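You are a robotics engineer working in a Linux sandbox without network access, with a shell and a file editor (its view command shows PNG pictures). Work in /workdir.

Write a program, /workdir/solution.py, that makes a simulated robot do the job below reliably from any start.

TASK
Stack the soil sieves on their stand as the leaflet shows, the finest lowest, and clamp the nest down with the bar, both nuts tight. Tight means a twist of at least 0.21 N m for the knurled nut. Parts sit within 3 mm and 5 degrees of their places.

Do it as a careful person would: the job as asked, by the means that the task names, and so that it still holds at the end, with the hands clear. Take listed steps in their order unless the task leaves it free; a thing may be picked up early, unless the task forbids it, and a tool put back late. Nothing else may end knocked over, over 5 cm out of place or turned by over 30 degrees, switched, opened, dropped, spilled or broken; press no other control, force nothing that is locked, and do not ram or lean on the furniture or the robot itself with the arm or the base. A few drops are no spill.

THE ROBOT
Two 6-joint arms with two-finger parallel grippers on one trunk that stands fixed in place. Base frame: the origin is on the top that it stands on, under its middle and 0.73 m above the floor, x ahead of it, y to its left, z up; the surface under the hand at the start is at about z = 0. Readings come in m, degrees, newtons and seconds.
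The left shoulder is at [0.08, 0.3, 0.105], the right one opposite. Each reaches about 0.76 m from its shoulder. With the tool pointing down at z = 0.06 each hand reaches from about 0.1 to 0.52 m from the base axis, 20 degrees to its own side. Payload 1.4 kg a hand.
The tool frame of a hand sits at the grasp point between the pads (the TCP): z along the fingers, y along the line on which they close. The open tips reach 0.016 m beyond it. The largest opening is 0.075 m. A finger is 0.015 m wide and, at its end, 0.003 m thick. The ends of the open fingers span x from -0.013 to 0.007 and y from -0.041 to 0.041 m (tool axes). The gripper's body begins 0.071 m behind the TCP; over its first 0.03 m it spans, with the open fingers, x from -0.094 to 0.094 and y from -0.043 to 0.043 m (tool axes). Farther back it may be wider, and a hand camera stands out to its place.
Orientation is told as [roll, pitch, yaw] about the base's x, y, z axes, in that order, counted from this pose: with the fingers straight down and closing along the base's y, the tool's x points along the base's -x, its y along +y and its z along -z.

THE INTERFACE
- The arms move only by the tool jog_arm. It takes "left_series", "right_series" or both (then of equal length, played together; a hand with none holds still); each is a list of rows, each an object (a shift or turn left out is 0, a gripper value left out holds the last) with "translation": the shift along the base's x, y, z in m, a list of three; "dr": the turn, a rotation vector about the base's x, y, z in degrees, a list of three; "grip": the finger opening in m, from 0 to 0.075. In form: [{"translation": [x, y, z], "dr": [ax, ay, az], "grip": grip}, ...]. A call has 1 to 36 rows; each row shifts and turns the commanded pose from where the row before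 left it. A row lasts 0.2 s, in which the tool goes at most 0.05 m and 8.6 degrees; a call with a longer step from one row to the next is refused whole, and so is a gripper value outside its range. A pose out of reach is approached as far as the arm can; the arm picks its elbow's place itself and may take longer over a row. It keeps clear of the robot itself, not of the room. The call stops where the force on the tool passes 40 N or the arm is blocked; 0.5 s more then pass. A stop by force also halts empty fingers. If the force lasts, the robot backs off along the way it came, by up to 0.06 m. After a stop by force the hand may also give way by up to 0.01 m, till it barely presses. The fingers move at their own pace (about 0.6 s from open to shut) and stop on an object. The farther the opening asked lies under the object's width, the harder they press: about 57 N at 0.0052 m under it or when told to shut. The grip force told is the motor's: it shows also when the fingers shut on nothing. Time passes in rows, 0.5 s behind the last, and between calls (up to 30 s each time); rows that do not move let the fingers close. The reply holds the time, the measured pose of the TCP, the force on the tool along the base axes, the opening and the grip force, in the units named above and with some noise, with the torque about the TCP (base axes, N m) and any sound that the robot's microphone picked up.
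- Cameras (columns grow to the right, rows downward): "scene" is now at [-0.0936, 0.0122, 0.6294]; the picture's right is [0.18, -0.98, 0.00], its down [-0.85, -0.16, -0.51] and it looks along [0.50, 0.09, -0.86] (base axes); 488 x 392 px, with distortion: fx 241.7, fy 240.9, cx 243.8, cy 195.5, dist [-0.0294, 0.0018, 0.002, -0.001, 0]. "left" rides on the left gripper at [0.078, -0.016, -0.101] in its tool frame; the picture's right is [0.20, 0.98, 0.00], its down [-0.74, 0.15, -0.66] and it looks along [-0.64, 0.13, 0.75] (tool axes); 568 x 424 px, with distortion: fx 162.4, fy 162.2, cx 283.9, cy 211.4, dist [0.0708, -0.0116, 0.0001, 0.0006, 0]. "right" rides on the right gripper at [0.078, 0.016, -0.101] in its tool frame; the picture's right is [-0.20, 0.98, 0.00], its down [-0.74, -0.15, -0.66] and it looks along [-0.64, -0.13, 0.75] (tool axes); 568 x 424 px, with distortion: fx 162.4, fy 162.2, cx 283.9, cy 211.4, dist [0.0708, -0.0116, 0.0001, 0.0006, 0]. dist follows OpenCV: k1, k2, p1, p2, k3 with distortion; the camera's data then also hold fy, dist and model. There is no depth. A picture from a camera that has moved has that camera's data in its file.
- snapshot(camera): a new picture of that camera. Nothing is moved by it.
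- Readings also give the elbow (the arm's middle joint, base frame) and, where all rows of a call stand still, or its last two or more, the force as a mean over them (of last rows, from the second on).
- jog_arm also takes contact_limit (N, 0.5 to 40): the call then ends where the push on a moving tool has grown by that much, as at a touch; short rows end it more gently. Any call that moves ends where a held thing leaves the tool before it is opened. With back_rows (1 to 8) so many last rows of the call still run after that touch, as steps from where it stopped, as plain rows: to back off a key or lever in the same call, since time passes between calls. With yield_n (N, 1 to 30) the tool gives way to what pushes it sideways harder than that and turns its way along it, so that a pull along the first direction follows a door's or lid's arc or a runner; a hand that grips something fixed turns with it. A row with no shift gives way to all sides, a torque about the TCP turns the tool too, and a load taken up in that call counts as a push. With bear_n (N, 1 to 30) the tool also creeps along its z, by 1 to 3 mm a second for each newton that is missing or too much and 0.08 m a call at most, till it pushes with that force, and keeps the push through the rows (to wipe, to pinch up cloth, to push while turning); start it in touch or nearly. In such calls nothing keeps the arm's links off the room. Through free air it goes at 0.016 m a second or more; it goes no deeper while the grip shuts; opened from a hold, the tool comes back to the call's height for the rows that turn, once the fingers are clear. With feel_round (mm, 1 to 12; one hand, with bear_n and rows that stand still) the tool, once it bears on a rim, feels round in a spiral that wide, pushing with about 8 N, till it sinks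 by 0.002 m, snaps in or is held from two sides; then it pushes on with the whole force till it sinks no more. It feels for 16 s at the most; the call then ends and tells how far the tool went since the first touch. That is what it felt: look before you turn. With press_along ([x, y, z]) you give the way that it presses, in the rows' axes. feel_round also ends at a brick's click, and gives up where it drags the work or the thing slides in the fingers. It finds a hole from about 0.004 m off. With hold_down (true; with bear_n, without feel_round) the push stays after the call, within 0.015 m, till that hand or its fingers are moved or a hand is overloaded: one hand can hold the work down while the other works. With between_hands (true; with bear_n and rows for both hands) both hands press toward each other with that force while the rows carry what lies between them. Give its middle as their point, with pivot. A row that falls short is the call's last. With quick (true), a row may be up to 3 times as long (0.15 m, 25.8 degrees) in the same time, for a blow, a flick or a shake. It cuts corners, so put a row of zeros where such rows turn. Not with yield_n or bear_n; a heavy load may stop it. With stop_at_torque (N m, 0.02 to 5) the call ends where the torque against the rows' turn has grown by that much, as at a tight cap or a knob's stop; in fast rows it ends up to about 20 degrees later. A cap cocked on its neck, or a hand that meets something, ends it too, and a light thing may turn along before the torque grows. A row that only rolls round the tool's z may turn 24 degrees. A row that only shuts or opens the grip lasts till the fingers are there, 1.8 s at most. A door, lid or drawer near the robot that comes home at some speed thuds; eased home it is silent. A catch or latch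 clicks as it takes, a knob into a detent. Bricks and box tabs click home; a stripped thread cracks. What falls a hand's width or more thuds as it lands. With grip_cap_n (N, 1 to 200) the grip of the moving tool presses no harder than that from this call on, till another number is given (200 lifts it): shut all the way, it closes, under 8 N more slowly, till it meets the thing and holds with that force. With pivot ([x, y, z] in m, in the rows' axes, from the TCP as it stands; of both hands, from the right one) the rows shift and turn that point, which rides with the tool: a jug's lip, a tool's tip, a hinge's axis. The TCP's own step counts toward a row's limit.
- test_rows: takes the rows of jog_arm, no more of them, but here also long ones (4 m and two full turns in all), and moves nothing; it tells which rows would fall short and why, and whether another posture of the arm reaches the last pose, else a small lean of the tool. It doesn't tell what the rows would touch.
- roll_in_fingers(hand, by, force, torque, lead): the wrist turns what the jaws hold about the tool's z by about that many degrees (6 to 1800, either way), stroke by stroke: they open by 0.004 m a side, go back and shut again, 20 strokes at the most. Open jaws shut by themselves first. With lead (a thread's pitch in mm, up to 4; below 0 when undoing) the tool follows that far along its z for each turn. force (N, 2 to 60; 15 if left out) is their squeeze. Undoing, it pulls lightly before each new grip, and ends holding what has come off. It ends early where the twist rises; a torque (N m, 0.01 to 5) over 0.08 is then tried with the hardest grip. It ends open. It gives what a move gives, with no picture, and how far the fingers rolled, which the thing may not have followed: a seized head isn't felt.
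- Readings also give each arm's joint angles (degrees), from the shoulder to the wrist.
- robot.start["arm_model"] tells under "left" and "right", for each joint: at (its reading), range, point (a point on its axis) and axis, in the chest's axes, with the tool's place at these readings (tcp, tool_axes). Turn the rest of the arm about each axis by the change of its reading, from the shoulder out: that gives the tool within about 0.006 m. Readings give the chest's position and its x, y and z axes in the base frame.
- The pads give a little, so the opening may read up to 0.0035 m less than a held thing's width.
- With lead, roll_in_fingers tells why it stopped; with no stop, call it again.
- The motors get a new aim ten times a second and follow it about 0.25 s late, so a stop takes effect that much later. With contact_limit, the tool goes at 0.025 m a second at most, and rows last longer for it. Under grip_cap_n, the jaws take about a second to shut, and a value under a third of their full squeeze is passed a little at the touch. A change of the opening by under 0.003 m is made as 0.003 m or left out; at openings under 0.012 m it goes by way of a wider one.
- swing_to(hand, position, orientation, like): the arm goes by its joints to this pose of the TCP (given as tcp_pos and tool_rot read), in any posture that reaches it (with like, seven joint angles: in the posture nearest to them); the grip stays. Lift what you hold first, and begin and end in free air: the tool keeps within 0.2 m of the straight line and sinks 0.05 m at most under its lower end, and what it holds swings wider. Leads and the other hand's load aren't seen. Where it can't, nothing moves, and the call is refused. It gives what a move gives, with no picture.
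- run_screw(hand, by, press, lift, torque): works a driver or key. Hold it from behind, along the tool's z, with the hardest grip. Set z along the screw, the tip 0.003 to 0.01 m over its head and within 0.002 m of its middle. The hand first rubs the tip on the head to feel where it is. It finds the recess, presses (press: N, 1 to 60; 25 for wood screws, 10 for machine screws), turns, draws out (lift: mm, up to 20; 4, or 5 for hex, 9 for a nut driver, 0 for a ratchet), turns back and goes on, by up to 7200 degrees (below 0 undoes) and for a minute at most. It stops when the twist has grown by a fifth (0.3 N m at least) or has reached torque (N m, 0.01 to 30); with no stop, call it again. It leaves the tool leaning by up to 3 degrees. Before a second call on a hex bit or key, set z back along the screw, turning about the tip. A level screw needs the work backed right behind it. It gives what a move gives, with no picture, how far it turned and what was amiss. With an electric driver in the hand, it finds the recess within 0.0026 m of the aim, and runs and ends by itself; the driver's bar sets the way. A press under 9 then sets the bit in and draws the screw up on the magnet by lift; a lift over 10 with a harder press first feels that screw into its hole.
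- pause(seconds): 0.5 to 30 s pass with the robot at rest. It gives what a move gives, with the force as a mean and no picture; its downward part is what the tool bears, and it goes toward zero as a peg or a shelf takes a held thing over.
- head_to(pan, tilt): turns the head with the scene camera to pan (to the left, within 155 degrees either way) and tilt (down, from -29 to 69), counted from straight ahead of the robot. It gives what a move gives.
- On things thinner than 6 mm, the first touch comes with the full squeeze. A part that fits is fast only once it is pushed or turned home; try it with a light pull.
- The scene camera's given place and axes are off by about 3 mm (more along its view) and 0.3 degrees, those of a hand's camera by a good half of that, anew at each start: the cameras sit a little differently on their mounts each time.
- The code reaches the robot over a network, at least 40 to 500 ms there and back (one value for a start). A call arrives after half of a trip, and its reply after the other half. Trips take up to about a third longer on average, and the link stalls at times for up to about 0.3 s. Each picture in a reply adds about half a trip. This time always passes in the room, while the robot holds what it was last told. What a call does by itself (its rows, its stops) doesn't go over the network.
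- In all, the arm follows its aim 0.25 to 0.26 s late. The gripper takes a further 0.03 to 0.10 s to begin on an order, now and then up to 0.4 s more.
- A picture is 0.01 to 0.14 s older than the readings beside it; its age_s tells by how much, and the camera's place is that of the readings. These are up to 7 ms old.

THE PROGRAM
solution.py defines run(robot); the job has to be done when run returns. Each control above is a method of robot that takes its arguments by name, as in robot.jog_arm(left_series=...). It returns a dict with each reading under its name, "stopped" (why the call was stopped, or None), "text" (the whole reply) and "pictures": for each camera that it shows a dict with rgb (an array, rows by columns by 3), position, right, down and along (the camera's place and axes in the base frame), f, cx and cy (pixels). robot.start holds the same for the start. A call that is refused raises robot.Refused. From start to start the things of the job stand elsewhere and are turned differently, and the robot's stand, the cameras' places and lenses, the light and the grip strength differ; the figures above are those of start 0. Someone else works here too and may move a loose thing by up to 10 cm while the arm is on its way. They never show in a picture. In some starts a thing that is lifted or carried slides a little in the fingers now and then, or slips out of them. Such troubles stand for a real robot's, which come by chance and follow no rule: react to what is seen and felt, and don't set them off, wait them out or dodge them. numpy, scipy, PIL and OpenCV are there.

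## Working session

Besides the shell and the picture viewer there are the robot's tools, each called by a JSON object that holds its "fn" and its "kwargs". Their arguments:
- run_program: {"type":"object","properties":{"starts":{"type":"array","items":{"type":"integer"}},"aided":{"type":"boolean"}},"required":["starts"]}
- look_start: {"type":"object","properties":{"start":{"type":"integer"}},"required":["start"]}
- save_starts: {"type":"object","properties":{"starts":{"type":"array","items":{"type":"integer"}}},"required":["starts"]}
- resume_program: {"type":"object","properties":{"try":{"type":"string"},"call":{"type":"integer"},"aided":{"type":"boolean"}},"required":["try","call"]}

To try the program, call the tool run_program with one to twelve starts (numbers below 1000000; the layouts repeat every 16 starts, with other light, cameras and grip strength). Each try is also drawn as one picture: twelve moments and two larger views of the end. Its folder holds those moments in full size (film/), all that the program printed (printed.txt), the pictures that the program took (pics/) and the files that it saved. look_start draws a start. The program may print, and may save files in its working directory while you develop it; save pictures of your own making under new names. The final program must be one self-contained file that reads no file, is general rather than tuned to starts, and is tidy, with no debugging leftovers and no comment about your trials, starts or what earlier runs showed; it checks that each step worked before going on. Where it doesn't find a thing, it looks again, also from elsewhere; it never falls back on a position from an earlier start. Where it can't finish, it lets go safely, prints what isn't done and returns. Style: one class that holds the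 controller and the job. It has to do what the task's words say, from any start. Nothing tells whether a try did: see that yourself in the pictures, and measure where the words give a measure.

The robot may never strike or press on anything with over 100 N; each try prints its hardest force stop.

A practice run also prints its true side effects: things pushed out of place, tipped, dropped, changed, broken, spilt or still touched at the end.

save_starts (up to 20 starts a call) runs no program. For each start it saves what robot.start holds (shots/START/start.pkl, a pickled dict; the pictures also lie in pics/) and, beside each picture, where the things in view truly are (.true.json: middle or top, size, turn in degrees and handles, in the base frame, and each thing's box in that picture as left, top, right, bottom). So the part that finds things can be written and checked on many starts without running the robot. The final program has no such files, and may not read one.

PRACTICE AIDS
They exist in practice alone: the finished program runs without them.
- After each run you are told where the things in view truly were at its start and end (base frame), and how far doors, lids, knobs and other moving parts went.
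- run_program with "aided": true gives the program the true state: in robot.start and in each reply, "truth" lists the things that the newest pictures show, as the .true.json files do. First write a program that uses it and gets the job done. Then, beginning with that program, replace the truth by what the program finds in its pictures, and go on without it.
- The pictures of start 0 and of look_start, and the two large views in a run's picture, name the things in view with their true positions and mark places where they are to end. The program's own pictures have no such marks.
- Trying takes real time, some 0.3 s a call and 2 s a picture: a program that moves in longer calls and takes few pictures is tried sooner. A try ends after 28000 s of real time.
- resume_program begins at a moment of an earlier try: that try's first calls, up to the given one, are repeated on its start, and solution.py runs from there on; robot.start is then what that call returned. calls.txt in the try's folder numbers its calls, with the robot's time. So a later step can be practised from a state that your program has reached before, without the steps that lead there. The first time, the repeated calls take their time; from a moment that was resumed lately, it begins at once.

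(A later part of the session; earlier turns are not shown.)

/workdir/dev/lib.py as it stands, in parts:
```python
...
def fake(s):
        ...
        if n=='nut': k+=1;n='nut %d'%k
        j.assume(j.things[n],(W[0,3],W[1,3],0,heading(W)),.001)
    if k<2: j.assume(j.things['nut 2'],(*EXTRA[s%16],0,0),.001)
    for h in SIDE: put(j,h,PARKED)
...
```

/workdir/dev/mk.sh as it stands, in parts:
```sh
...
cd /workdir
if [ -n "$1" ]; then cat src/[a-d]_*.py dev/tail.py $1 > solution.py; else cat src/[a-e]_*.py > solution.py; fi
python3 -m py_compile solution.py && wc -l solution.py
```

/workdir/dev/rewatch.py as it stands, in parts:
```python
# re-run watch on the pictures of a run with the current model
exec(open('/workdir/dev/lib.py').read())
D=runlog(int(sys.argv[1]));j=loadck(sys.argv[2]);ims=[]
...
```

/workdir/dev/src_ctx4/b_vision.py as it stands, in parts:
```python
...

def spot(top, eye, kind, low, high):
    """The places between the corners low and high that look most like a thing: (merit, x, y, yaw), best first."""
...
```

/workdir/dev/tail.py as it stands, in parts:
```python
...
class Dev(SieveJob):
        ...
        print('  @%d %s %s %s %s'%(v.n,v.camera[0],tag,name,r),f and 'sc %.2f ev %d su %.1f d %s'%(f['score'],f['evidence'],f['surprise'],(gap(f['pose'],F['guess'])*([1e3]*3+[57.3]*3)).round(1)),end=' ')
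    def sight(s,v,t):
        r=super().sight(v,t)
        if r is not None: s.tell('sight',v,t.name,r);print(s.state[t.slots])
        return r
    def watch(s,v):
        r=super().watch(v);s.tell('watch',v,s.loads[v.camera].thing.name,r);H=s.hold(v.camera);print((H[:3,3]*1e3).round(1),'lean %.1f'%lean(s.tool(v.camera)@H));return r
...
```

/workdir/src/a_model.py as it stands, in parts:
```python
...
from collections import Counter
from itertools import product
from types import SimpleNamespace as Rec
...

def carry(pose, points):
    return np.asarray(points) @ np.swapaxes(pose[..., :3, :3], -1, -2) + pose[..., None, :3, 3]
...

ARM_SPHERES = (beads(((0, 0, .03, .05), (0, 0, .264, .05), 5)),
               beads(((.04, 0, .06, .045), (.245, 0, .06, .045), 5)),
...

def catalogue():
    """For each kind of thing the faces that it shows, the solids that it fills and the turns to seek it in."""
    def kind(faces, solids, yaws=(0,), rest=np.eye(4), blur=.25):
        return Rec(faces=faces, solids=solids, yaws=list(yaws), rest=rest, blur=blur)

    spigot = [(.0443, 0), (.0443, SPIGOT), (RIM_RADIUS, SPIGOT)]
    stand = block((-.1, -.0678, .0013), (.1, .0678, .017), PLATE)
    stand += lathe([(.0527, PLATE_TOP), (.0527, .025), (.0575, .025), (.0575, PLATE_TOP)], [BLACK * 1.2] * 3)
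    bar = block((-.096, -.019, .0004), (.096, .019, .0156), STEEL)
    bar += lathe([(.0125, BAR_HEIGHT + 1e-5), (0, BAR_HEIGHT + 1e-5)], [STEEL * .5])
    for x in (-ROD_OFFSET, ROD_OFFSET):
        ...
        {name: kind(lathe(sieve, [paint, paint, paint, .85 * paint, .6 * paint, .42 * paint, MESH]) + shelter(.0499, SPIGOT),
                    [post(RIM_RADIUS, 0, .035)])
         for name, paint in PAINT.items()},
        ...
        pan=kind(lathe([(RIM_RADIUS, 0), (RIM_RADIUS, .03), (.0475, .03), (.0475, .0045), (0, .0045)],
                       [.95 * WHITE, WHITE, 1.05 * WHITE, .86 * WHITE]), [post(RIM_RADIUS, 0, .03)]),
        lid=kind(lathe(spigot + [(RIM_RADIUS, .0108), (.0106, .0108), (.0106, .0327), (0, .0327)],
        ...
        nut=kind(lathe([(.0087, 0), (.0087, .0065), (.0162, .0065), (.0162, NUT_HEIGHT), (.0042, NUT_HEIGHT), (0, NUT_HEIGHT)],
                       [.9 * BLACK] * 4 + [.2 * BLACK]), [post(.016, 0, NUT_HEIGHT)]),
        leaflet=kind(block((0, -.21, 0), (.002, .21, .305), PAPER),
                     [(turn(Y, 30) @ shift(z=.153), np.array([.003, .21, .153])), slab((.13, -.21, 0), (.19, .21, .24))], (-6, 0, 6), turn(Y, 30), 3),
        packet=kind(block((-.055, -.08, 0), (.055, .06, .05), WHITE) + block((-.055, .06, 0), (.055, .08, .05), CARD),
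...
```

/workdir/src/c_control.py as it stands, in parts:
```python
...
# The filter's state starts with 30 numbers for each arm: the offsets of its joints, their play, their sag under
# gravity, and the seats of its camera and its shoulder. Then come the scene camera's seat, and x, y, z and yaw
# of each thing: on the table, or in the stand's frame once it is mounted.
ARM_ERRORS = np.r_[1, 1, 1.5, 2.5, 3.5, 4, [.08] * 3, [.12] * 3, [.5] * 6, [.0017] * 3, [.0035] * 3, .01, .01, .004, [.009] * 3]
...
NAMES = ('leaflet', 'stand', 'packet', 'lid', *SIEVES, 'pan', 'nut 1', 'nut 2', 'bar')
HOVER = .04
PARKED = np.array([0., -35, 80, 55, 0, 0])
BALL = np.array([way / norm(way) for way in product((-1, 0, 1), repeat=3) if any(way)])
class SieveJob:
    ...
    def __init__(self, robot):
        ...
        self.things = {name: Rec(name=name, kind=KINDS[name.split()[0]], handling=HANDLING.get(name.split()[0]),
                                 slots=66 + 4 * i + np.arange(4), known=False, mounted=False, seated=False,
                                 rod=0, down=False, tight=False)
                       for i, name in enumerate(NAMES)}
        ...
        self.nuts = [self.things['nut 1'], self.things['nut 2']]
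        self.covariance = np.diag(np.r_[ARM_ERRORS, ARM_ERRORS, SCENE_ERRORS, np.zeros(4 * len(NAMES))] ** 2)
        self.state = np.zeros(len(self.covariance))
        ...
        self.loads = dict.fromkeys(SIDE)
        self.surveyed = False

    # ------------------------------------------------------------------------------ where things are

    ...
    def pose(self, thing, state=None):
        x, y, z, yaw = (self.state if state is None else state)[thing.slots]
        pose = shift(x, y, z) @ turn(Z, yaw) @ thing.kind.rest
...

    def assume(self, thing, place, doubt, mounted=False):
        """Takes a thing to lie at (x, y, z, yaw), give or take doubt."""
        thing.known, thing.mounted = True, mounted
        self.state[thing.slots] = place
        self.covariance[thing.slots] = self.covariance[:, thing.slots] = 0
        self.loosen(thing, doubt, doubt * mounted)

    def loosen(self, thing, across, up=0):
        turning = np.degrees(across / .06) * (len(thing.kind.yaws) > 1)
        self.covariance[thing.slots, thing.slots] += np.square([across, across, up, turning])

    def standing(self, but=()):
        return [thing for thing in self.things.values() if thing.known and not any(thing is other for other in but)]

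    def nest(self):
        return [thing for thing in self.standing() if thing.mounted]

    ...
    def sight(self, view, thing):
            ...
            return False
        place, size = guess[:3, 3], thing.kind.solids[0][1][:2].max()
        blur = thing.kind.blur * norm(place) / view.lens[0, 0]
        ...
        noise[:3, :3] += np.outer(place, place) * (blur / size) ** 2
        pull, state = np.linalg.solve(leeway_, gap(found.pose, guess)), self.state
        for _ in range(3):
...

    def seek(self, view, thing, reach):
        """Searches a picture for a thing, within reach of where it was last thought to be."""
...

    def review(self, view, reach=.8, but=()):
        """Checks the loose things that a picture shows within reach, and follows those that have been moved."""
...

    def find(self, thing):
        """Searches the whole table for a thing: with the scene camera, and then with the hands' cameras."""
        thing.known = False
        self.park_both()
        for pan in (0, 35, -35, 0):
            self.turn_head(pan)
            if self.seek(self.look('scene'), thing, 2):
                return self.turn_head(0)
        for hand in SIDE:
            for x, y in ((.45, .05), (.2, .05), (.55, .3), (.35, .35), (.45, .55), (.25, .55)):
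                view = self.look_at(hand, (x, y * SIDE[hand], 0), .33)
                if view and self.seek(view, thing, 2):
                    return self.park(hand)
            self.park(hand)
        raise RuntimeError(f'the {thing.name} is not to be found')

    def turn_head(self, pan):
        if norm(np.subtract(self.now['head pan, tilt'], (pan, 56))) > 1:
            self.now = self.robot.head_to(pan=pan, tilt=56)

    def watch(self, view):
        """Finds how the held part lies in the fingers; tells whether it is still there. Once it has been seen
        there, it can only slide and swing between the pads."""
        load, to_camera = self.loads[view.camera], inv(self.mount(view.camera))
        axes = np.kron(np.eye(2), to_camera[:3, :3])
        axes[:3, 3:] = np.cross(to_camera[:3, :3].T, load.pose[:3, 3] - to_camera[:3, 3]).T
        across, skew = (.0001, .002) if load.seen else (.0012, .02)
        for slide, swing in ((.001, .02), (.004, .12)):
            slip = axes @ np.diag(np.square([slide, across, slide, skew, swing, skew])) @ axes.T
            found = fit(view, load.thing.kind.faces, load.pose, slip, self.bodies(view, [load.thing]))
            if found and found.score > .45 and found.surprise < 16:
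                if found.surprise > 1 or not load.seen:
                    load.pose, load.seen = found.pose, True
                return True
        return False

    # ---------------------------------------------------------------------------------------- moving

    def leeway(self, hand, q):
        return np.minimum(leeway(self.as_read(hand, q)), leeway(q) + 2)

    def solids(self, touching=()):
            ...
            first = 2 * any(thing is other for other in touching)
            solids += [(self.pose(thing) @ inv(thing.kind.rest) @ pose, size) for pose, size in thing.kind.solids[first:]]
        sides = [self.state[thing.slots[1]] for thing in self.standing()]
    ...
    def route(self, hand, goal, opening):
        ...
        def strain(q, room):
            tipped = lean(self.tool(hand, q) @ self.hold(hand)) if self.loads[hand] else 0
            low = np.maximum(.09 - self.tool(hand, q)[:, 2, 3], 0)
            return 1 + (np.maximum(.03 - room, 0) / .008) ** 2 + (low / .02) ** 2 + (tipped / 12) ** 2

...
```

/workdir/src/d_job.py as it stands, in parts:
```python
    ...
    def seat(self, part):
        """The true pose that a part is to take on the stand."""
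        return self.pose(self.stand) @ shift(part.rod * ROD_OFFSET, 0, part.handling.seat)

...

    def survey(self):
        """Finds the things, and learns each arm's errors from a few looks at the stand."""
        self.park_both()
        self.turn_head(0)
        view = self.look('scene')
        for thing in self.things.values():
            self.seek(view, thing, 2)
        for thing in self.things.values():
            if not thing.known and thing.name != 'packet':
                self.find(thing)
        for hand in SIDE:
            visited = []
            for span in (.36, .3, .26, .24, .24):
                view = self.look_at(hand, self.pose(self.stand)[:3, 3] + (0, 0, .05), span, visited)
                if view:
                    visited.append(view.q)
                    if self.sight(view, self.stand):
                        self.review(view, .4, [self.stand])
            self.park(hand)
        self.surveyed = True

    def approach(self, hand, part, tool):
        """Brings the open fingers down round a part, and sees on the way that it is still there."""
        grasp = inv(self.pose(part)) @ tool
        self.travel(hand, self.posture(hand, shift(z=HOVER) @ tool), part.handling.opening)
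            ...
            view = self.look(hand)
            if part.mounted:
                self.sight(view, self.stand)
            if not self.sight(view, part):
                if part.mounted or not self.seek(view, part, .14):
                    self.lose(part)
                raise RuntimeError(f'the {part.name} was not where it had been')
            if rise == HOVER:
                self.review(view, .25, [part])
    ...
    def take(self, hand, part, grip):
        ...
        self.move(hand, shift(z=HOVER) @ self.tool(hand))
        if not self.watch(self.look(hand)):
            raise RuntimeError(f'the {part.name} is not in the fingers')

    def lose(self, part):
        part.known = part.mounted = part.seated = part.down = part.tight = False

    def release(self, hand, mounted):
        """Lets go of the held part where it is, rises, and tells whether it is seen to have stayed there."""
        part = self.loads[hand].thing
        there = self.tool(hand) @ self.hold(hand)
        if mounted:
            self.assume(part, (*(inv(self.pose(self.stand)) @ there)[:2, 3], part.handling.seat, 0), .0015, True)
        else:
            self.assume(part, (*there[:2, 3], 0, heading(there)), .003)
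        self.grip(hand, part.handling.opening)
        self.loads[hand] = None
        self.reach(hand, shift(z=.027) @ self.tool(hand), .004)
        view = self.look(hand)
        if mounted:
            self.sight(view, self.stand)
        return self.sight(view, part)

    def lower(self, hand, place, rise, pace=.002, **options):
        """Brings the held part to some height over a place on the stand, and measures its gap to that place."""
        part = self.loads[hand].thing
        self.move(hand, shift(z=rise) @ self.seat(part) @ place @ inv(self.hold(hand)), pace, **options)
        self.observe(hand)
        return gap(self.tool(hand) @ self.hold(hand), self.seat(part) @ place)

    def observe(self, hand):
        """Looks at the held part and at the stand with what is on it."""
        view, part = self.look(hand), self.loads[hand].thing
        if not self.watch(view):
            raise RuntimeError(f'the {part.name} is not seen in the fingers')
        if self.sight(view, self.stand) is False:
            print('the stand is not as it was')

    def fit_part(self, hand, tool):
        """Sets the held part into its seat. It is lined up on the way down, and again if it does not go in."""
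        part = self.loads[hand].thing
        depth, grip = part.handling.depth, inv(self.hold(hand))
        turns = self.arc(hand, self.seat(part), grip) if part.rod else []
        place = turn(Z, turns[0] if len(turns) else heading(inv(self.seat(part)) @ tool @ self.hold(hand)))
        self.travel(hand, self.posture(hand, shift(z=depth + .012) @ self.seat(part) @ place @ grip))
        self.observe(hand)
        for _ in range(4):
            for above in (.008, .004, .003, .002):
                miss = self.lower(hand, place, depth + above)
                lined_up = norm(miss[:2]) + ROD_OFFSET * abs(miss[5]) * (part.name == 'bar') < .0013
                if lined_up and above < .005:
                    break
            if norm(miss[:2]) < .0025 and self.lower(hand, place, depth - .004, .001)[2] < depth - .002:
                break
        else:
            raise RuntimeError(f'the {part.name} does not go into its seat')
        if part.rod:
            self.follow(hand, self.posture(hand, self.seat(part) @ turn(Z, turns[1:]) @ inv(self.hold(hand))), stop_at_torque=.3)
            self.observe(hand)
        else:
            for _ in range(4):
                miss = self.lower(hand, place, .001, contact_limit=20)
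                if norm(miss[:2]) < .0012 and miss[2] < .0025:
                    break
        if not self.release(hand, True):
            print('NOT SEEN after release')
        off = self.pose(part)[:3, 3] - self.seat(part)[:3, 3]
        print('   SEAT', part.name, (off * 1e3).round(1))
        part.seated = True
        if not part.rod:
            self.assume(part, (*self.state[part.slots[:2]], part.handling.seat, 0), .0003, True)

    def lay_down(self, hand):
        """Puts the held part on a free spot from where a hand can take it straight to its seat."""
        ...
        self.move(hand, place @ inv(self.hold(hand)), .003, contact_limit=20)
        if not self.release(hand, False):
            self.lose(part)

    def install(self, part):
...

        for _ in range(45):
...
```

View /workdir/dev/sheet.png

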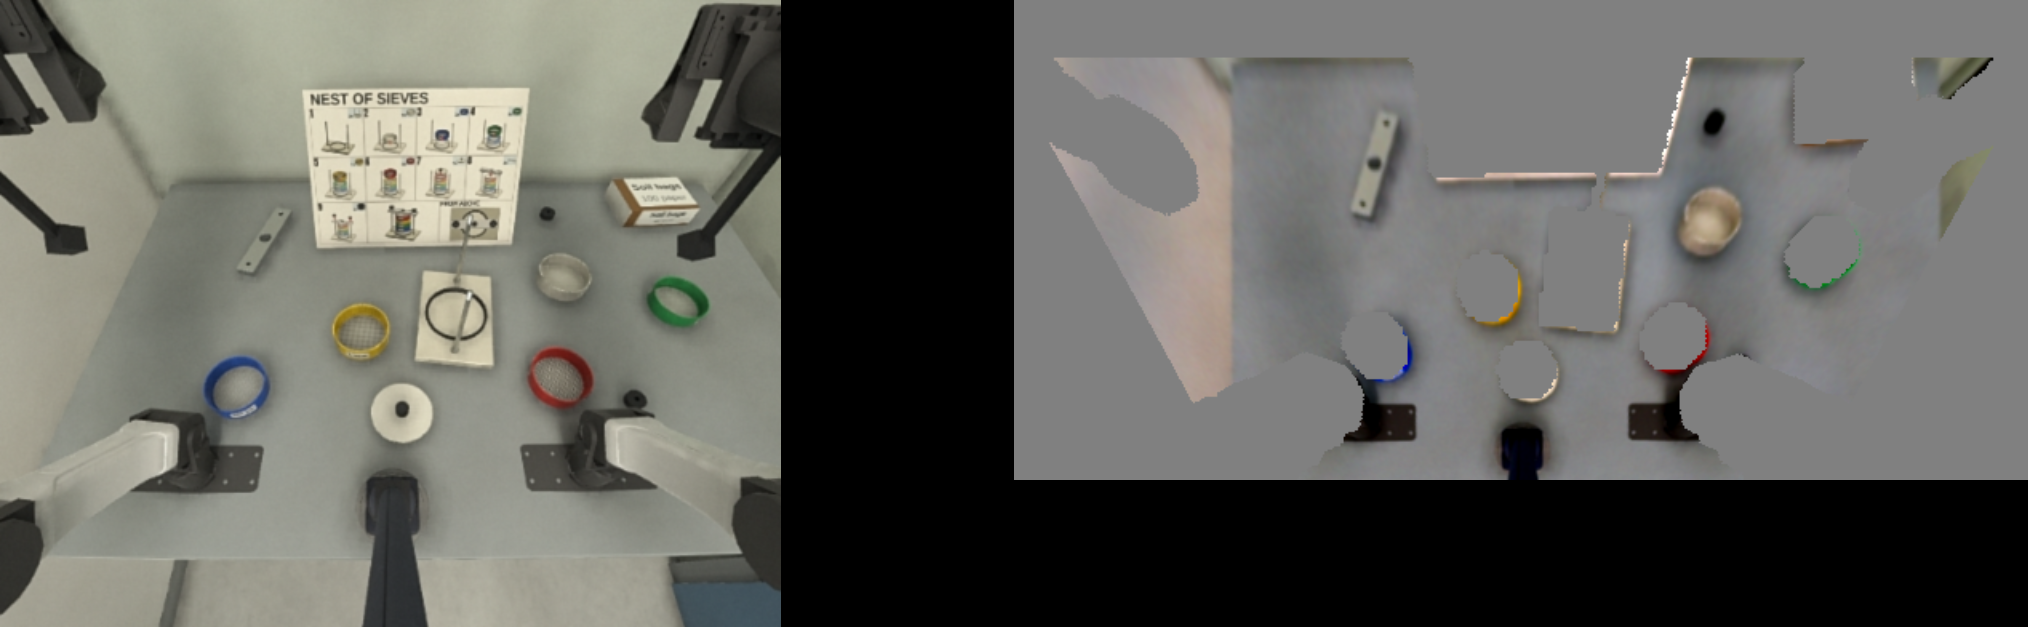

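```bash
cd /workdir; python3 - <<'EOF'
def edit(p,pairs):
    s=open(p).read()
    for a,b in pairs:
        if isinstance(a,tuple):
            i=s.index(a[0]);k=s.index(a[1],i) if a[1] else len(s);s=s[:i]+b+s[k:]
        else:
            assert s.count(a)==1,(s.count(a),a);s=s.replace(a,b)
    open(p,'w').write(s)
open('dev/ed.py','w').write('''def edit(p,pairs):
    p='/workdir/'+p;s=open(p).read()
    for a,b in pairs:
        if isinstance(a,tuple):
            i=s.index(a[0]);k=s.index(a[1],i) if a[1] else len(s);s=s[:i]+b+s[k:]
        else:
            assert s.count(a)==1,(s.count(a),a);s=s.replace(a,b)
    open(p,'w').write(s)
''')
edit('src/a_model.py',[
("def carry(pose, points):",'''def placed(x, y, z, yaw, roll, pitch):
    return shift(x, y, z) @ turn(Z, yaw) @ turn(X, roll) @ turn(Y, pitch)


def carry(pose, points):'''),
(('def catalogue():','    spigot = '),'''def catalogue():
    """For each kind of thing the faces that it shows, the solids that it fills, and the ways in which it is
    sought on the table as (z, yaw, roll, pitch): as it belongs, and as it may lie after a fall."""
    def kind(faces, solids, yaws=(0,), pitch=0, fallen=(), blur=.25):
        return Rec(faces=faces, solids=solids, upright=[(0, yaw, 0, pitch) for yaw in yaws], fallen=list(fallen), blur=blur)

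    def all_round(z, pitch):
        return [(z, yaw, 0, pitch) for yaw in range(0, 360, 20)]

'''),
("[post(RIM_RADIUS, 0, .035)])","[post(RIM_RADIUS, 0, .035)], fallen=[(.035, 0, 0, 180)])"),
("[post(RIM_RADIUS, 0, .03)]),","[post(RIM_RADIUS, 0, .03)], fallen=[(.03, 0, 0, 180)]),"),
("[.9 * BLACK] * 4 + [.2 * BLACK]), [post(.016, 0, NUT_HEIGHT)]),","[.9 * BLACK] * 4 + [.2 * BLACK]) + lathe([(.0087, 0), (.0055, 0), (0, 0)], [.9 * BLACK, .2 * BLACK]),\n                 [post(.016, 0, NUT_HEIGHT)], fallen=[(NUT_HEIGHT, 0, 0, 180), *all_round(.0162, 90)]),"),
("[(turn(Y, 30) @ shift(z=.153), np.array([.003, .21, .153])), slab((.13, -.21, 0), (.19, .21, .24))], (-6, 0, 6), turn(Y, 30), 3),",
 "[slab((-.003, -.21, 0), (.003, .21, .306)), (turn(Y, -30) @ shift(.16, 0, .12), np.array([.03, .21, .12]))],\n                     (-6, 0, 6), 30, blur=3),"),
("ARM_SPHERES = (beads(((0, 0, .03, .05), (0, 0, .264, .05), 5)),","ARM_SPHERES = (beads(((0, 0, .03, .036), (0, 0, .264, .05), 5)),"),
])
edit('src/b_vision.py',[
(('def spot(top',None),'''def spot(top, eye, kind, rests, low, high):
    """The places between the corners low and high that look most like a thing in one of its rests, best first."""
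    size = max(norm(pose[:2, 3]) + norm(size[:-1]) for pose, size in kind.solids)
    half = int(size / CELL) + 14
    tile = int(np.clip(eye[2, 3] * .2 / CELL, 10, 40)) * (1 if len(rests) == 1 else 2)
    pad = half + tile
    image = cv2.copyMakeBorder(top.image.astype(np.float32), *[pad] * 4, cv2.BORDER_CONSTANT)
    power, valid = (image ** 2).sum(2), np.pad(top.valid, pad).astype(np.float32)
    window = GRID[:2 * half + 1, :2 * half + 1] - GRID[half, half]
    first, last = ((np.clip([low, high], (0, -.75), (.72, .75)) - GRID[0, 0, :2]) / CELL).astype(int)
    found = []
    for i, j in product(range(first[0], last[0], tile), range(first[1], last[1], tile)):
        area = np.s_[i + tile:i + 2 * pad, j + tile:j + 2 * pad]
        if power[area].sum() < 1:
            continue
        middle = GRID[0, 0] + CELL * np.array([i + tile // 2, j + tile // 2, 0])
        directions = carry(inv(eye), window + middle).reshape(-1, 3)
        for rest in rests:
            seen = cast([(kind.faces, inv(eye) @ placed(*middle[:2], *rest))], directions)
            body = (seen.face >= 0).reshape(window.shape[:2]).astype(np.float32)
            shadow = .3 * cv2.GaussianBlur(body, (0, 0), 3) * (1 - body)
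            model = (seen.colour.reshape(window.shape) / TABLE[:3] - 1) @ VIVID - shadow[..., None]
            mask = cv2.dilate(body, cv2.getStructuringElement(cv2.MORPH_ELLIPSE, (9, 9)))
            model = cv2.GaussianBlur(model.astype(np.float32), (0, 0), .8) * mask[..., None]
            energy, relief = (model ** 2).sum(2), model - mask[..., None] * model.sum((0, 1)) / (mask.sum() + 1)
            shared, there, expected, contrast = (cv2.matchTemplate(a[area], b, cv2.TM_CCORR) for a, b in
                                                 ((image, model), (power, mask), (valid, energy), (image, relief)))
            merit = 2 * shared / (there + .7 * expected + .3 * energy.sum() + 1e-6)
            merit *= np.clip(3 * contrast / ((relief ** 2).sum() + 1e-6), 0, 1)
            for _ in range(2):
                cell = np.unravel_index(merit.argmax(), merit.shape)
                found.append((merit[cell], *(GRID[0, 0, :2] + CELL * np.add((i, j), cell)), *rest))
                cv2.circle(merit, (int(cell[1]), int(cell[0])), 12, 0, -1)
    best = []
    for merit, *place in sorted(found, reverse=True):
        free = distance(np.array([[*place[:2], .01, 0]]), FIXTURES) > .012
        if merit > .5 and free and all(norm(np.subtract(place[:2], other[:2])) > .03 for other in best):
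            best.append(place)
    return best[:6]
''')])
edit('src/c_control.py',[
("""seat, and x, y, z and yaw
# of each thing: on the table,""","""seat, and x, y, z, yaw, roll
# and pitch of each thing: on the table,"""),
("slots=66 + 4 * i + np.arange(4), known=False, mounted=False, seated=False,\n","slots=66 + 6 * i + np.arange(6), known=False, fallen=False, mounted=False, seated=False,\n"),
("np.zeros(4 * len(NAMES))","np.zeros(6 * len(NAMES))"),
(("        x, y, z, yaw = (self.state","        return self.pose(self.stand"),"        pose = placed(*(self.state if state is None else state)[thing.slots])\n"),
(("    def assume(","    def standing("),'''    def assume(self, thing, place, doubt, mounted=False):
        """Takes a thing to lie at a place, give or take doubt. Unless it is mounted or has fallen, it lies flat."""
        thing.known, thing.mounted = True, mounted
        self.state[thing.slots] = place
        self.covariance[thing.slots] = self.covariance[:, thing.slots] = 0
        self.loosen(thing, doubt, doubt * (mounted or thing.fallen) / 2)

    def loosen(self, thing, across, up):
        size, has_heading = thing.kind.solids[0][1][0], len(thing.kind.upright) > 1 or self.state[thing.slots[5]] % 180
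        turning = np.degrees(np.array([1.6 * across * bool(has_heading), up, up]) / size)
        self.covariance[thing.slots, thing.slots] += np.square([across, across, up, *turning])

    def lose(self, thing):
        thing.known = thing.mounted = thing.seated = thing.down = thing.tight = False

'''),
(("    def sight(","        place, size = guess"),'''    def match(self, view, thing):
        """The best match of a thing with a picture near its place, or None if too little of it would show.
        The stand is matched together with the parts that are seated on it."""
        parts = [part for part in self.nest() if part.seated and thing is self.stand]
        faces = thing.kind.faces + [face for part in parts for face in raised(part.kind.faces, *self.state[part.slots[:3]])]
        guess, slopes = self.expect(view, thing, self.state)
        doubt = 1.5 * slopes @ self.covariance @ slopes.T + spread(.0008, .4)
        found = fit(view, faces, guess, doubt, self.bodies(view, [thing, *parts]))
        if found is None or found.evidence < 12:
            return None
        found.guess, found.doubt = guess, doubt
        return found

    def sight(self, view, thing):
        """Whether a thing is at its place, or None if the picture can't tell. What is seen goes into the filter."""
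        found = self.match(view, thing)
        if found is None:
            return None
        if found.score < .45 or found.surprise > 25:
            return False
'''),
("place, size = guess[:3, 3]","place, size = found.guess[:3, 3]"),
("np.linalg.solve(leeway_, gap(found.pose, guess))","np.linalg.solve(found.doubt, gap(found.pose, found.guess))"),
(("    def seek(","    def review("),'''    def candidates(self, view, thing, near, reach, rests):
        """The places within reach of a point where a picture may show a thing."""
        eye = self.eye(view)
        top = top_view(view, eye, self.bodies(view, [thing] + (self.nest() if thing is self.stand else [])))
        places = [place for rest in rests for place in spot(top, eye, thing.kind, rest, near - reach, near + reach)]
        return [place for place in places if view.camera == 'scene' or norm(place[:2] - eye[:2, 3]) < .4]

    def seek(self, view, thing, reach):
        """Searches a picture for a thing, within reach of where it was last thought to be."""
        last, rests = self.state[thing.slots], [thing.kind.upright]
        if thing.fallen:
            rests += [list(group) for _, group in groupby(thing.kind.fallen, lambda rest: rest[3])]
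        state, covariance, before = self.state.copy(), self.covariance.copy(), dict(vars(thing))
        best, best_place = .55, None
        for place in self.candidates(view, thing, last[:2], reach, rests):
            if thing is self.stand and before['known']:
                place[3] += 180 * round((last[3] - place[3]) / 180)
            self.assume(thing, place, .006)
            found = self.match(view, thing)
            if found and found.score - .003 * found.surprise > best:
                best, best_place = found.score - .003 * found.surprise, place
        if best_place:
            self.assume(thing, best_place, .006)
            if self.sight(view, thing):
                return True
        self.state, self.covariance = state, covariance
        vars(thing).update(before)
        return False

    def check_stand(self, view):
        """Makes sure of the stand. If it is not quite where it should be, both it and the arm are doubted."""
        if self.sight(view, self.stand) is False:
            slots = SLOTS[view.camera]
            self.covariance[slots, slots] += (ARM_ERRORS / 4) ** 2
            self.loosen(self.stand, .004, 0)
            if not self.sight(view, self.stand):
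                raise RuntimeError('the stand is not as it was')

'''),
(("    def find(","    def turn_head("),'''    def find(self, thing):
        """Searches for a thing: with the scene camera, on the stand, and with the hands' cameras. What has
        fallen is then looked at from close by, to see how it lies."""
        self.lose(thing)
        self.park_both()
        for pan in (0, 35, -35):
            self.turn_head(pan)
            view = self.look('scene')
            if not thing.fallen and self.seek(view, thing, 2):
                return
            places = self.candidates(view, thing, np.zeros(2), 2, [thing.kind.upright]) if thing.fallen else []
            if any(self.inspect(thing, *place[:2], .08) for place in places[:3]):
                return
            if pan == 0 and thing.fallen and self.find_on_stand(thing):
                return
        for side, (x, y) in product((-1, 1), ((.45, .05), (.2, .1), (.55, .3), (.35, .35), (.45, .55), (.2, .5))):
            if self.inspect(thing, x, y * side, .25) and self.inspect(thing, *self.state[thing.slots[:2]], .08):
                return
        self.lose(thing)
        raise RuntimeError(f'the {thing.name} is not to be found')

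    def inspect(self, thing, x, y, reach):
        """Looks for a thing round a point of the table with the nearer hand that can."""
        self.state[thing.slots[:2]] = x, y
        for hand in sorted(SIDE, key=lambda hand: -y * SIDE[hand]):
            self.park(OTHER[hand])
            view = self.look_at(hand, (x, y, 0), .12 + .8 * reach + thing.kind.solids[0][1][0])
            if view:
                return self.seek(view, thing, reach)
        return False

    def find_on_stand(self, part):
        """Looks whether a part has fallen onto its seat."""
        for hand in SIDE:
            self.park(OTHER[hand])
            view = self.look_at(hand, self.seat(part)[:3, 3], .2)
            if view:
                self.sight(view, self.stand)
                self.assume(part, (part.rod * ROD_OFFSET, 0, part.handling.seat + .004, 0, 0, 0), .012, True)
                if self.sight(view, part):
                    return True
                self.lose(part)
        return False

'''),
("self.pose(thing) @ inv(thing.kind.rest) @ pose","self.pose(thing) @ pose"),
("""            low = np.maximum(.09 - self.tool(hand, q)[:, 2, 3], 0)
            return 1 + (np.maximum(.03 - room, 0) / .008) ** 2 + (low / .02) ** 2 + (tipped / 12) ** 2""",
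"""            height = self.tool(hand, q)[:, 2, 3] - .08
            awkward = np.where(height < 0, height / .02, height / .08 * bool(self.loads[hand]))
            return 1 + (np.maximum(.03 - room, 0) / .008) ** 2 + awkward ** 2 + (tipped / 12) ** 2"""),
])
edit('src/a_model.py',[("from itertools import product","from itertools import groupby, product")])
edit('src/d_job.py',[
(("    def survey(","    def approach("),'''    def survey(self):
        """Finds the things, and learns each arm's errors from a few looks at the stand."""
        self.park_both()
        self.turn_head(0)
        view = self.look('scene')
        for thing in self.things.values():
            if not thing.known and not self.seek(view, thing, 2) and thing.name in ('leaflet', 'stand'):
                self.find(thing)
        for hand in SIDE:
            visited, sightings = [], 0
            for span in (.36, .3, .26, .24, .24, .3, .26, .24):
                view = sightings < 5 and self.look_at(hand, self.pose(self.stand)[:3, 3] + (0, 0, .05), span, visited)
                if view:
                    visited.append(view.q)
                    if self.sight(view, self.stand):
                        sightings += 1
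                        self.review(view, .4, [self.stand])
            self.park(hand)
        for part in self.stack + self.nuts:
            if not part.known:
                self.find(part)
        self.surveyed = True

'''),
(("    def lose(","    def lower("),'''    def release(self, hand, mounted):
        """Lets go of the held part where it is, rises, and tells whether it is seen to have stayed there."""
        part = self.loads[hand].thing
        there = self.tool(hand) @ self.hold(hand)
        if mounted:
            self.assume(part, (*(inv(self.pose(self.stand)) @ there)[:2, 3], part.handling.seat, 0, 0, 0), .002, True)
        else:
            self.assume(part, (*there[:2, 3], 0, heading(there), 0, 0), .003)
        self.grip(hand, part.handling.opening)
        self.loads[hand] = None
        self.reach(hand, shift(z=.027) @ self.tool(hand), .004)
        view = self.look(hand)
        if mounted:
            self.sight(view, self.stand)
        if not self.sight(view, part):
            self.lose(part)
            part.fallen = True
            raise RuntimeError(f'the {part.name} did not stay where it was put')

    def accept(self, part):
        """Counts a mounted part as seated if it has been seen to sit flat in its place."""
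        x, y, z = self.state[part.slots[:3]]
        off = inv(self.seat(part)) @ self.pose(part)
        print('   SEAT', part.name, (off[:3, 3] * 1e3).round(1), lean(off).round(1))
        part.seated = norm(off[:2, 3]) < .0028 and abs(off[2, 3]) < .002 and lean(off) < (8 if part.rod else 2.5)
        if part.seated:
            part.fallen = False
            self.assume(part, (x, y, z if part.rod else part.handling.seat, 0, 0, 0), .0003, True)
            self.covariance[part.slots[2], part.slots[2]] += .001 ** 2 * bool(part.rod)
        return part.seated

'''),
(("    def observe(","    def lay_down("),'''    def observe(self, hand):
        """Looks at the held part and at the stand with what is on it."""
        view, part = self.look(hand), self.loads[hand].thing
        if not self.watch(view):
            raise RuntimeError(f'the {part.name} is not seen in the fingers')
        self.check_stand(view)

    def jiggle(self, hand):
        """Eases a part that has caught on something: up a little, and down again in small circles."""
        angles = np.arange(25) * np.pi / 4
        coil = shift(.0025 * np.cos(angles), .0025 * np.sin(angles), np.linspace(.004, -.004, 25))
        self.follow(hand, self.posture(hand, coil @ self.tool(hand)))

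    def fit_part(self, hand, tool):
        """Sets the held part into its seat. It is lined up on the way down, and again if it does not go in."""
        part = self.loads[hand].thing
        depth, grip = part.handling.depth, inv(self.hold(hand))
        turns = self.arc(hand, self.seat(part), grip) if part.rod else []
        place = turn(Z, turns[0] if len(turns) else heading(inv(self.seat(part)) @ tool @ self.hold(hand)))
        if part.name == 'bar':
            place = turn(Z, 180 * round(heading(place) / 180))
        self.travel(hand, self.posture(hand, shift(z=depth + .012) @ self.seat(part) @ place @ grip))
        self.observe(hand)
        for _ in range(4):
            for above in (.008, .004, .003, .002):
                miss = self.lower(hand, place, depth + above)
                if above < .005 and norm(miss[:2]) + ROD_OFFSET * abs(miss[5]) * (part.name == 'bar') < .0013:
                    break
            if norm(miss[:2]) < .0025 and self.lower(hand, place, depth - .004, .001)[2] < depth - .002:
                break
        else:
            raise RuntimeError(f'the {part.name} does not go into its seat')
        if len(turns) > 1:
            self.follow(hand, self.posture(hand, self.seat(part) @ turn(Z, turns[1:]) @ inv(self.hold(hand))), stop_at_torque=TWIST)
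            self.observe(hand)
        for tolerance in () if part.rod else (.0009, .001, .0012, .0015, .002):
            miss = self.lower(hand, place, .001, contact_limit=12)
            if miss[2] > .003:
                self.jiggle(hand)
            elif norm(miss[:2]) < tolerance:
                break
        else:
            if not part.rod:
                raise RuntimeError(f'the {part.name} does not go right down')
        self.release(hand, True)
        if not self.accept(part):
            raise RuntimeError(f'the {part.name} does not sit right')

'''),
("""        if not self.release(hand, False):
            self.lose(part)
""","        part.fallen = False\n        self.release(hand, False)\n"),
("""                self.review(self.look('scene'))
                if not part.known:
                    self.find(part)
""","""                self.turn_head(0)
                self.review(self.look('scene'))
                if not part.known:
                    self.find(part)
                    self.park_both()
                if part.mounted and self.accept(part):
                    return
"""),
("self.assume(part, (*goal[:2, 3], 0, heading(goal)), .01)","self.assume(part, (*goal[:2, 3], 0, heading(goal), 0, 0), .01)"),
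("""            if part.mounted:
                self.sight(view, self.stand)
            if not self.sight(view, part):
                if part.mounted or not self.seek(view, part, .14):
                    self.lose(part)
""","""            if part.mounted:
                self.check_stand(view)
            if not self.sight(view, part):
                part.fallen |= part.mounted
                if part.mounted or not self.seek(view, part, .14):
                    self.lose(part)
"""),
(("        for _ in range(45):","    def recover("),'''        total, stops = 0, 0
        while stops < 2 and (left := (self.state[height] - floor) / PITCH * 360) > 30:
            sweep(turns[0], 8)
            view = self.look(hand)
            self.check_stand(view)
            if self.sight(view, nut) is False:
                nut.fallen = True
                self.lose(nut)
                raise RuntimeError(f'the {nut.name} is not seen on its rod')
            self.grip(hand, 0)
            if self.opening(hand) < .025 or total > 3600:
                raise RuntimeError(f'the {nut.name} does not run down')
            pace = 4 if self.state[height] < BAR_TOP + .001 else 8
            why = sweep(max(turns[-1], turns[0] - left), pace, .001, stop_at_torque=self.twist)
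            stroke = max(turns[0] - turned(), 10)
            self.state[height] -= PITCH * stroke / 360
            self.covariance[height, height] += .0002 ** 2
            print('   STROKE %.0f z %.4f' % (stroke, self.state[height]), why)
            self.stroked(nut)
            self.grip(hand, nut.handling.opening)
            total += stroke
            stops = (stops if stroke < 25 else 0) + 1 if why and 'torque' in why else 0
        self.reach(hand, shift(z=.027) @ self.tool(hand), .004)
        if self.state[height] > BAR_TOP + .002:
            raise RuntimeError(f'the {nut.name} sticks on its rod')
        if total > 45:
            for each in self.nuts:
                each.tight = False
        nut.down, nut.tight = True, stops == 2

'''),
("""            if self.opening(hand) < .0015:
                self.loads[hand] = None
""","""            if self.loads[hand] and self.opening(hand) < .0015:
                self.loads[hand].thing.fallen, self.loads[hand] = True, None
"""),
("""                self.watch(self.look(hand))

""","""                self.watch(self.look(hand))
        self.review(self.look('scene'))

"""),
])
edit('src/c_control.py',[("HOVER = .04\n","HOVER, TWIST = .04, .4\n"),("        self.surveyed = False\n","        self.surveyed = False\n        self.twist = TWIST\n")])
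edit('dev/lib.py',[("(W[0,3],W[1,3],0,heading(W))","(W[0,3],W[1,3],0,heading(W),0,30*(n=='leaflet'))"),("(*EXTRA[s%16],0,0)","(*EXTRA[s%16],0,0,0,0)")])
edit('dev/tail.py',[("print(s.state[t.slots])","print(s.state[t.slots].round(4).tolist()[:4+2*(t.fallen or t.mounted)])"),
("    def watch(s,v):","    def seek(s,v,t,r):\n        k=len(FITS);o=super().seek(v,t,r);print('  seek @%d'%v.n,t.name,o,['%.2f'%F['f']['score'] for F in FITS[k:] if F['f']]);return o\n    def watch(s,v):")])
EOF
cat > dev/t.py <<'EOF'
exec(open('/workdir/dev/lib.py').read())
for run,s in ((26,14),(26,3),(26,7),(26,9),(12,6)):
    D=runlog(run,s);n=[i for i,l in enumerate(D.log) if l[0]=='snapshot'][0];o=D.log[n][2]
    class R:
        start=D.log[0][2]
        def snapshot(s,camera): return o
    j=SieveJob(R());j.now=o['last'];v=j.look('scene');t0=time.time();T=truth(s);out=[]
    for t in j.things.values():
        c=j.candidates(v,t,np.zeros(2),2,[t.kind.upright]);ok=j.seek(v,t,2);f=ok and j.match(v,t)
        e=min([norm(W[:2,3]-j.state[t.slots[:2]]) for nm,W in T if nm==t.name.split()[0]]+[9])
        out.append('%s %d %s %.0f'%(t.name[:4],len(c),f and '%.2f'%f.score,e*1e3))
    print(s,'%.0fs'%(time.time()-t0),' | '.join(out))
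EOF
OMP_NUM_THREADS=1 python3 dev/t.py
```

```text
14 50s leaf 6 0.88 11 | stan 1 0.84 4 | pack 5 0.57 14 | lid 1 0.93 6 | blue 2 0.84 6 | gree 1 0.86 4 | yell 2 0.80 350 | red 1 0.56 346 | pan 2 False 544 | nut  4 0.90 3 | nut  3 0.76 4 | bar 3 0.86 6
3 48s leaf 6 0.90 7 | stan 1 0.83 5 | pack 5 0.61 24 | lid 1 0.94 4 | blue 2 0.87 5 | gree 2 0.78 3 | yell 3 0.86 437 | red 1 0.57 433 | pan 5 0.61 2 | nut  6 0.97 3 | nut  5 0.94 3 | bar 3 0.95 5
7 50s leaf 6 0.91 4 | stan 1 0.83 1 | pack 4 0.65 28 | lid 1 0.91 3 | blue 2 0.85 3 | gree 1 0.77 2 | yell 2 0.75 497 | red 1 False 157 | pan 2 0.62 3 | nut  5 0.86 3 | nut  4 0.62 3 | bar 1 0.80 3
9 51s leaf 6 0.86 4 | stan 1 0.87 0 | pack 5 0.59 31 | lid 1 0.94 1 | blue 2 0.85 2 | gree 2 0.81 1 | yell 3 0.84 424 | red 1 0.59 421 | pan 5 0.66 4 | nut  6 0.90 3 | nut  6 0.87 3 | bar 3 0.86 2
6 51s leaf 6 0.90 11 | stan 1 0.84 2 | pack 6 0.60 21 | lid 1 0.92 3 | blue 2 0.84 4 | gree 2 0.82 2 | yell 2 0.78 379 | red 1 False 338 | pan 6 0.62 5 | nut  6 0.86 2 | nut  5 0.81 2 | bar 1 0.90 4
```

```bash
cd /workdir; ls; ls src dev; wc -l src/*.py; cat dev/mk.sh dev/s1.py dev/t.py
```

```text
__pycache__
dev
pics
runs
shots
solution.py
src
start0
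dev:
a.png
ba.py
base.py
brief.sh
cal.pkl
cal.py
cal2.py
cal3.py
det.py
ed.py
fing.py
fing2.py
fric.py
hand.png
hand.py
kin0.py
lay.py
leaf.png
leaf.py
lib.py
m_parts.py
m_stand.py
mk.sh
plan.py
rewatch.py
s1.py
scene0.png
scene1.png
scene2.png
scene3.png
sheet.png
sheet.py
show.py
src_ctx4
t.py
tail.py
vis.py
vis0.py
zoom.py

src:
a_model.py
b_vision.py
c_control.py
d_job.py
  290 src/a_model.py
  276 src/b_vision.py
  453 src/c_control.py
  376 src/d_job.py
 1395 total
#!/bin/bash
# usage: mk.sh  (final)  |  mk.sh script.py (development build)
cd /workdir
if [ -n "$1" ]; then cat src/[a-d]_*.py dev/tail.py $1 > solution.py; else cat src/[a-e]_*.py > solution.py; fi
python3 -m py_compile solution.py && wc -l solution.py
def script(j,p):
    j.__init__(p);j.work()
exec(open('/workdir/dev/lib.py').read())
for run,s in ((26,14),(26,3),(26,7),(26,9),(12,6)):
    D=runlog(run,s);n=[i for i,l in enumerate(D.log) if l[0]=='snapshot'][0];o=D.log[n][2]
    class R:
        start=D.log[0][2]
        def snapshot(s,camera): return o
    j=SieveJob(R());j.now=o['last'];v=j.look('scene');t0=time.time();T=truth(s);out=[]
    for t in j.things.values():
        c=j.candidates(v,t,np.zeros(2),2,[t.kind.upright]);ok=j.seek(v,t,2);f=ok and j.match(v,t)
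        e=min([norm(W[:2,3]-j.state[t.slots[:2]]) for nm,W in T if nm==t.name.split()[0]]+[9])
        out.append('%s %d %s %.0f'%(t.name[:4],len(c),f and '%.2f'%f.score,e*1e3))
    print(s,'%.0fs'%(time.time()-t0),' | '.join(out))
```

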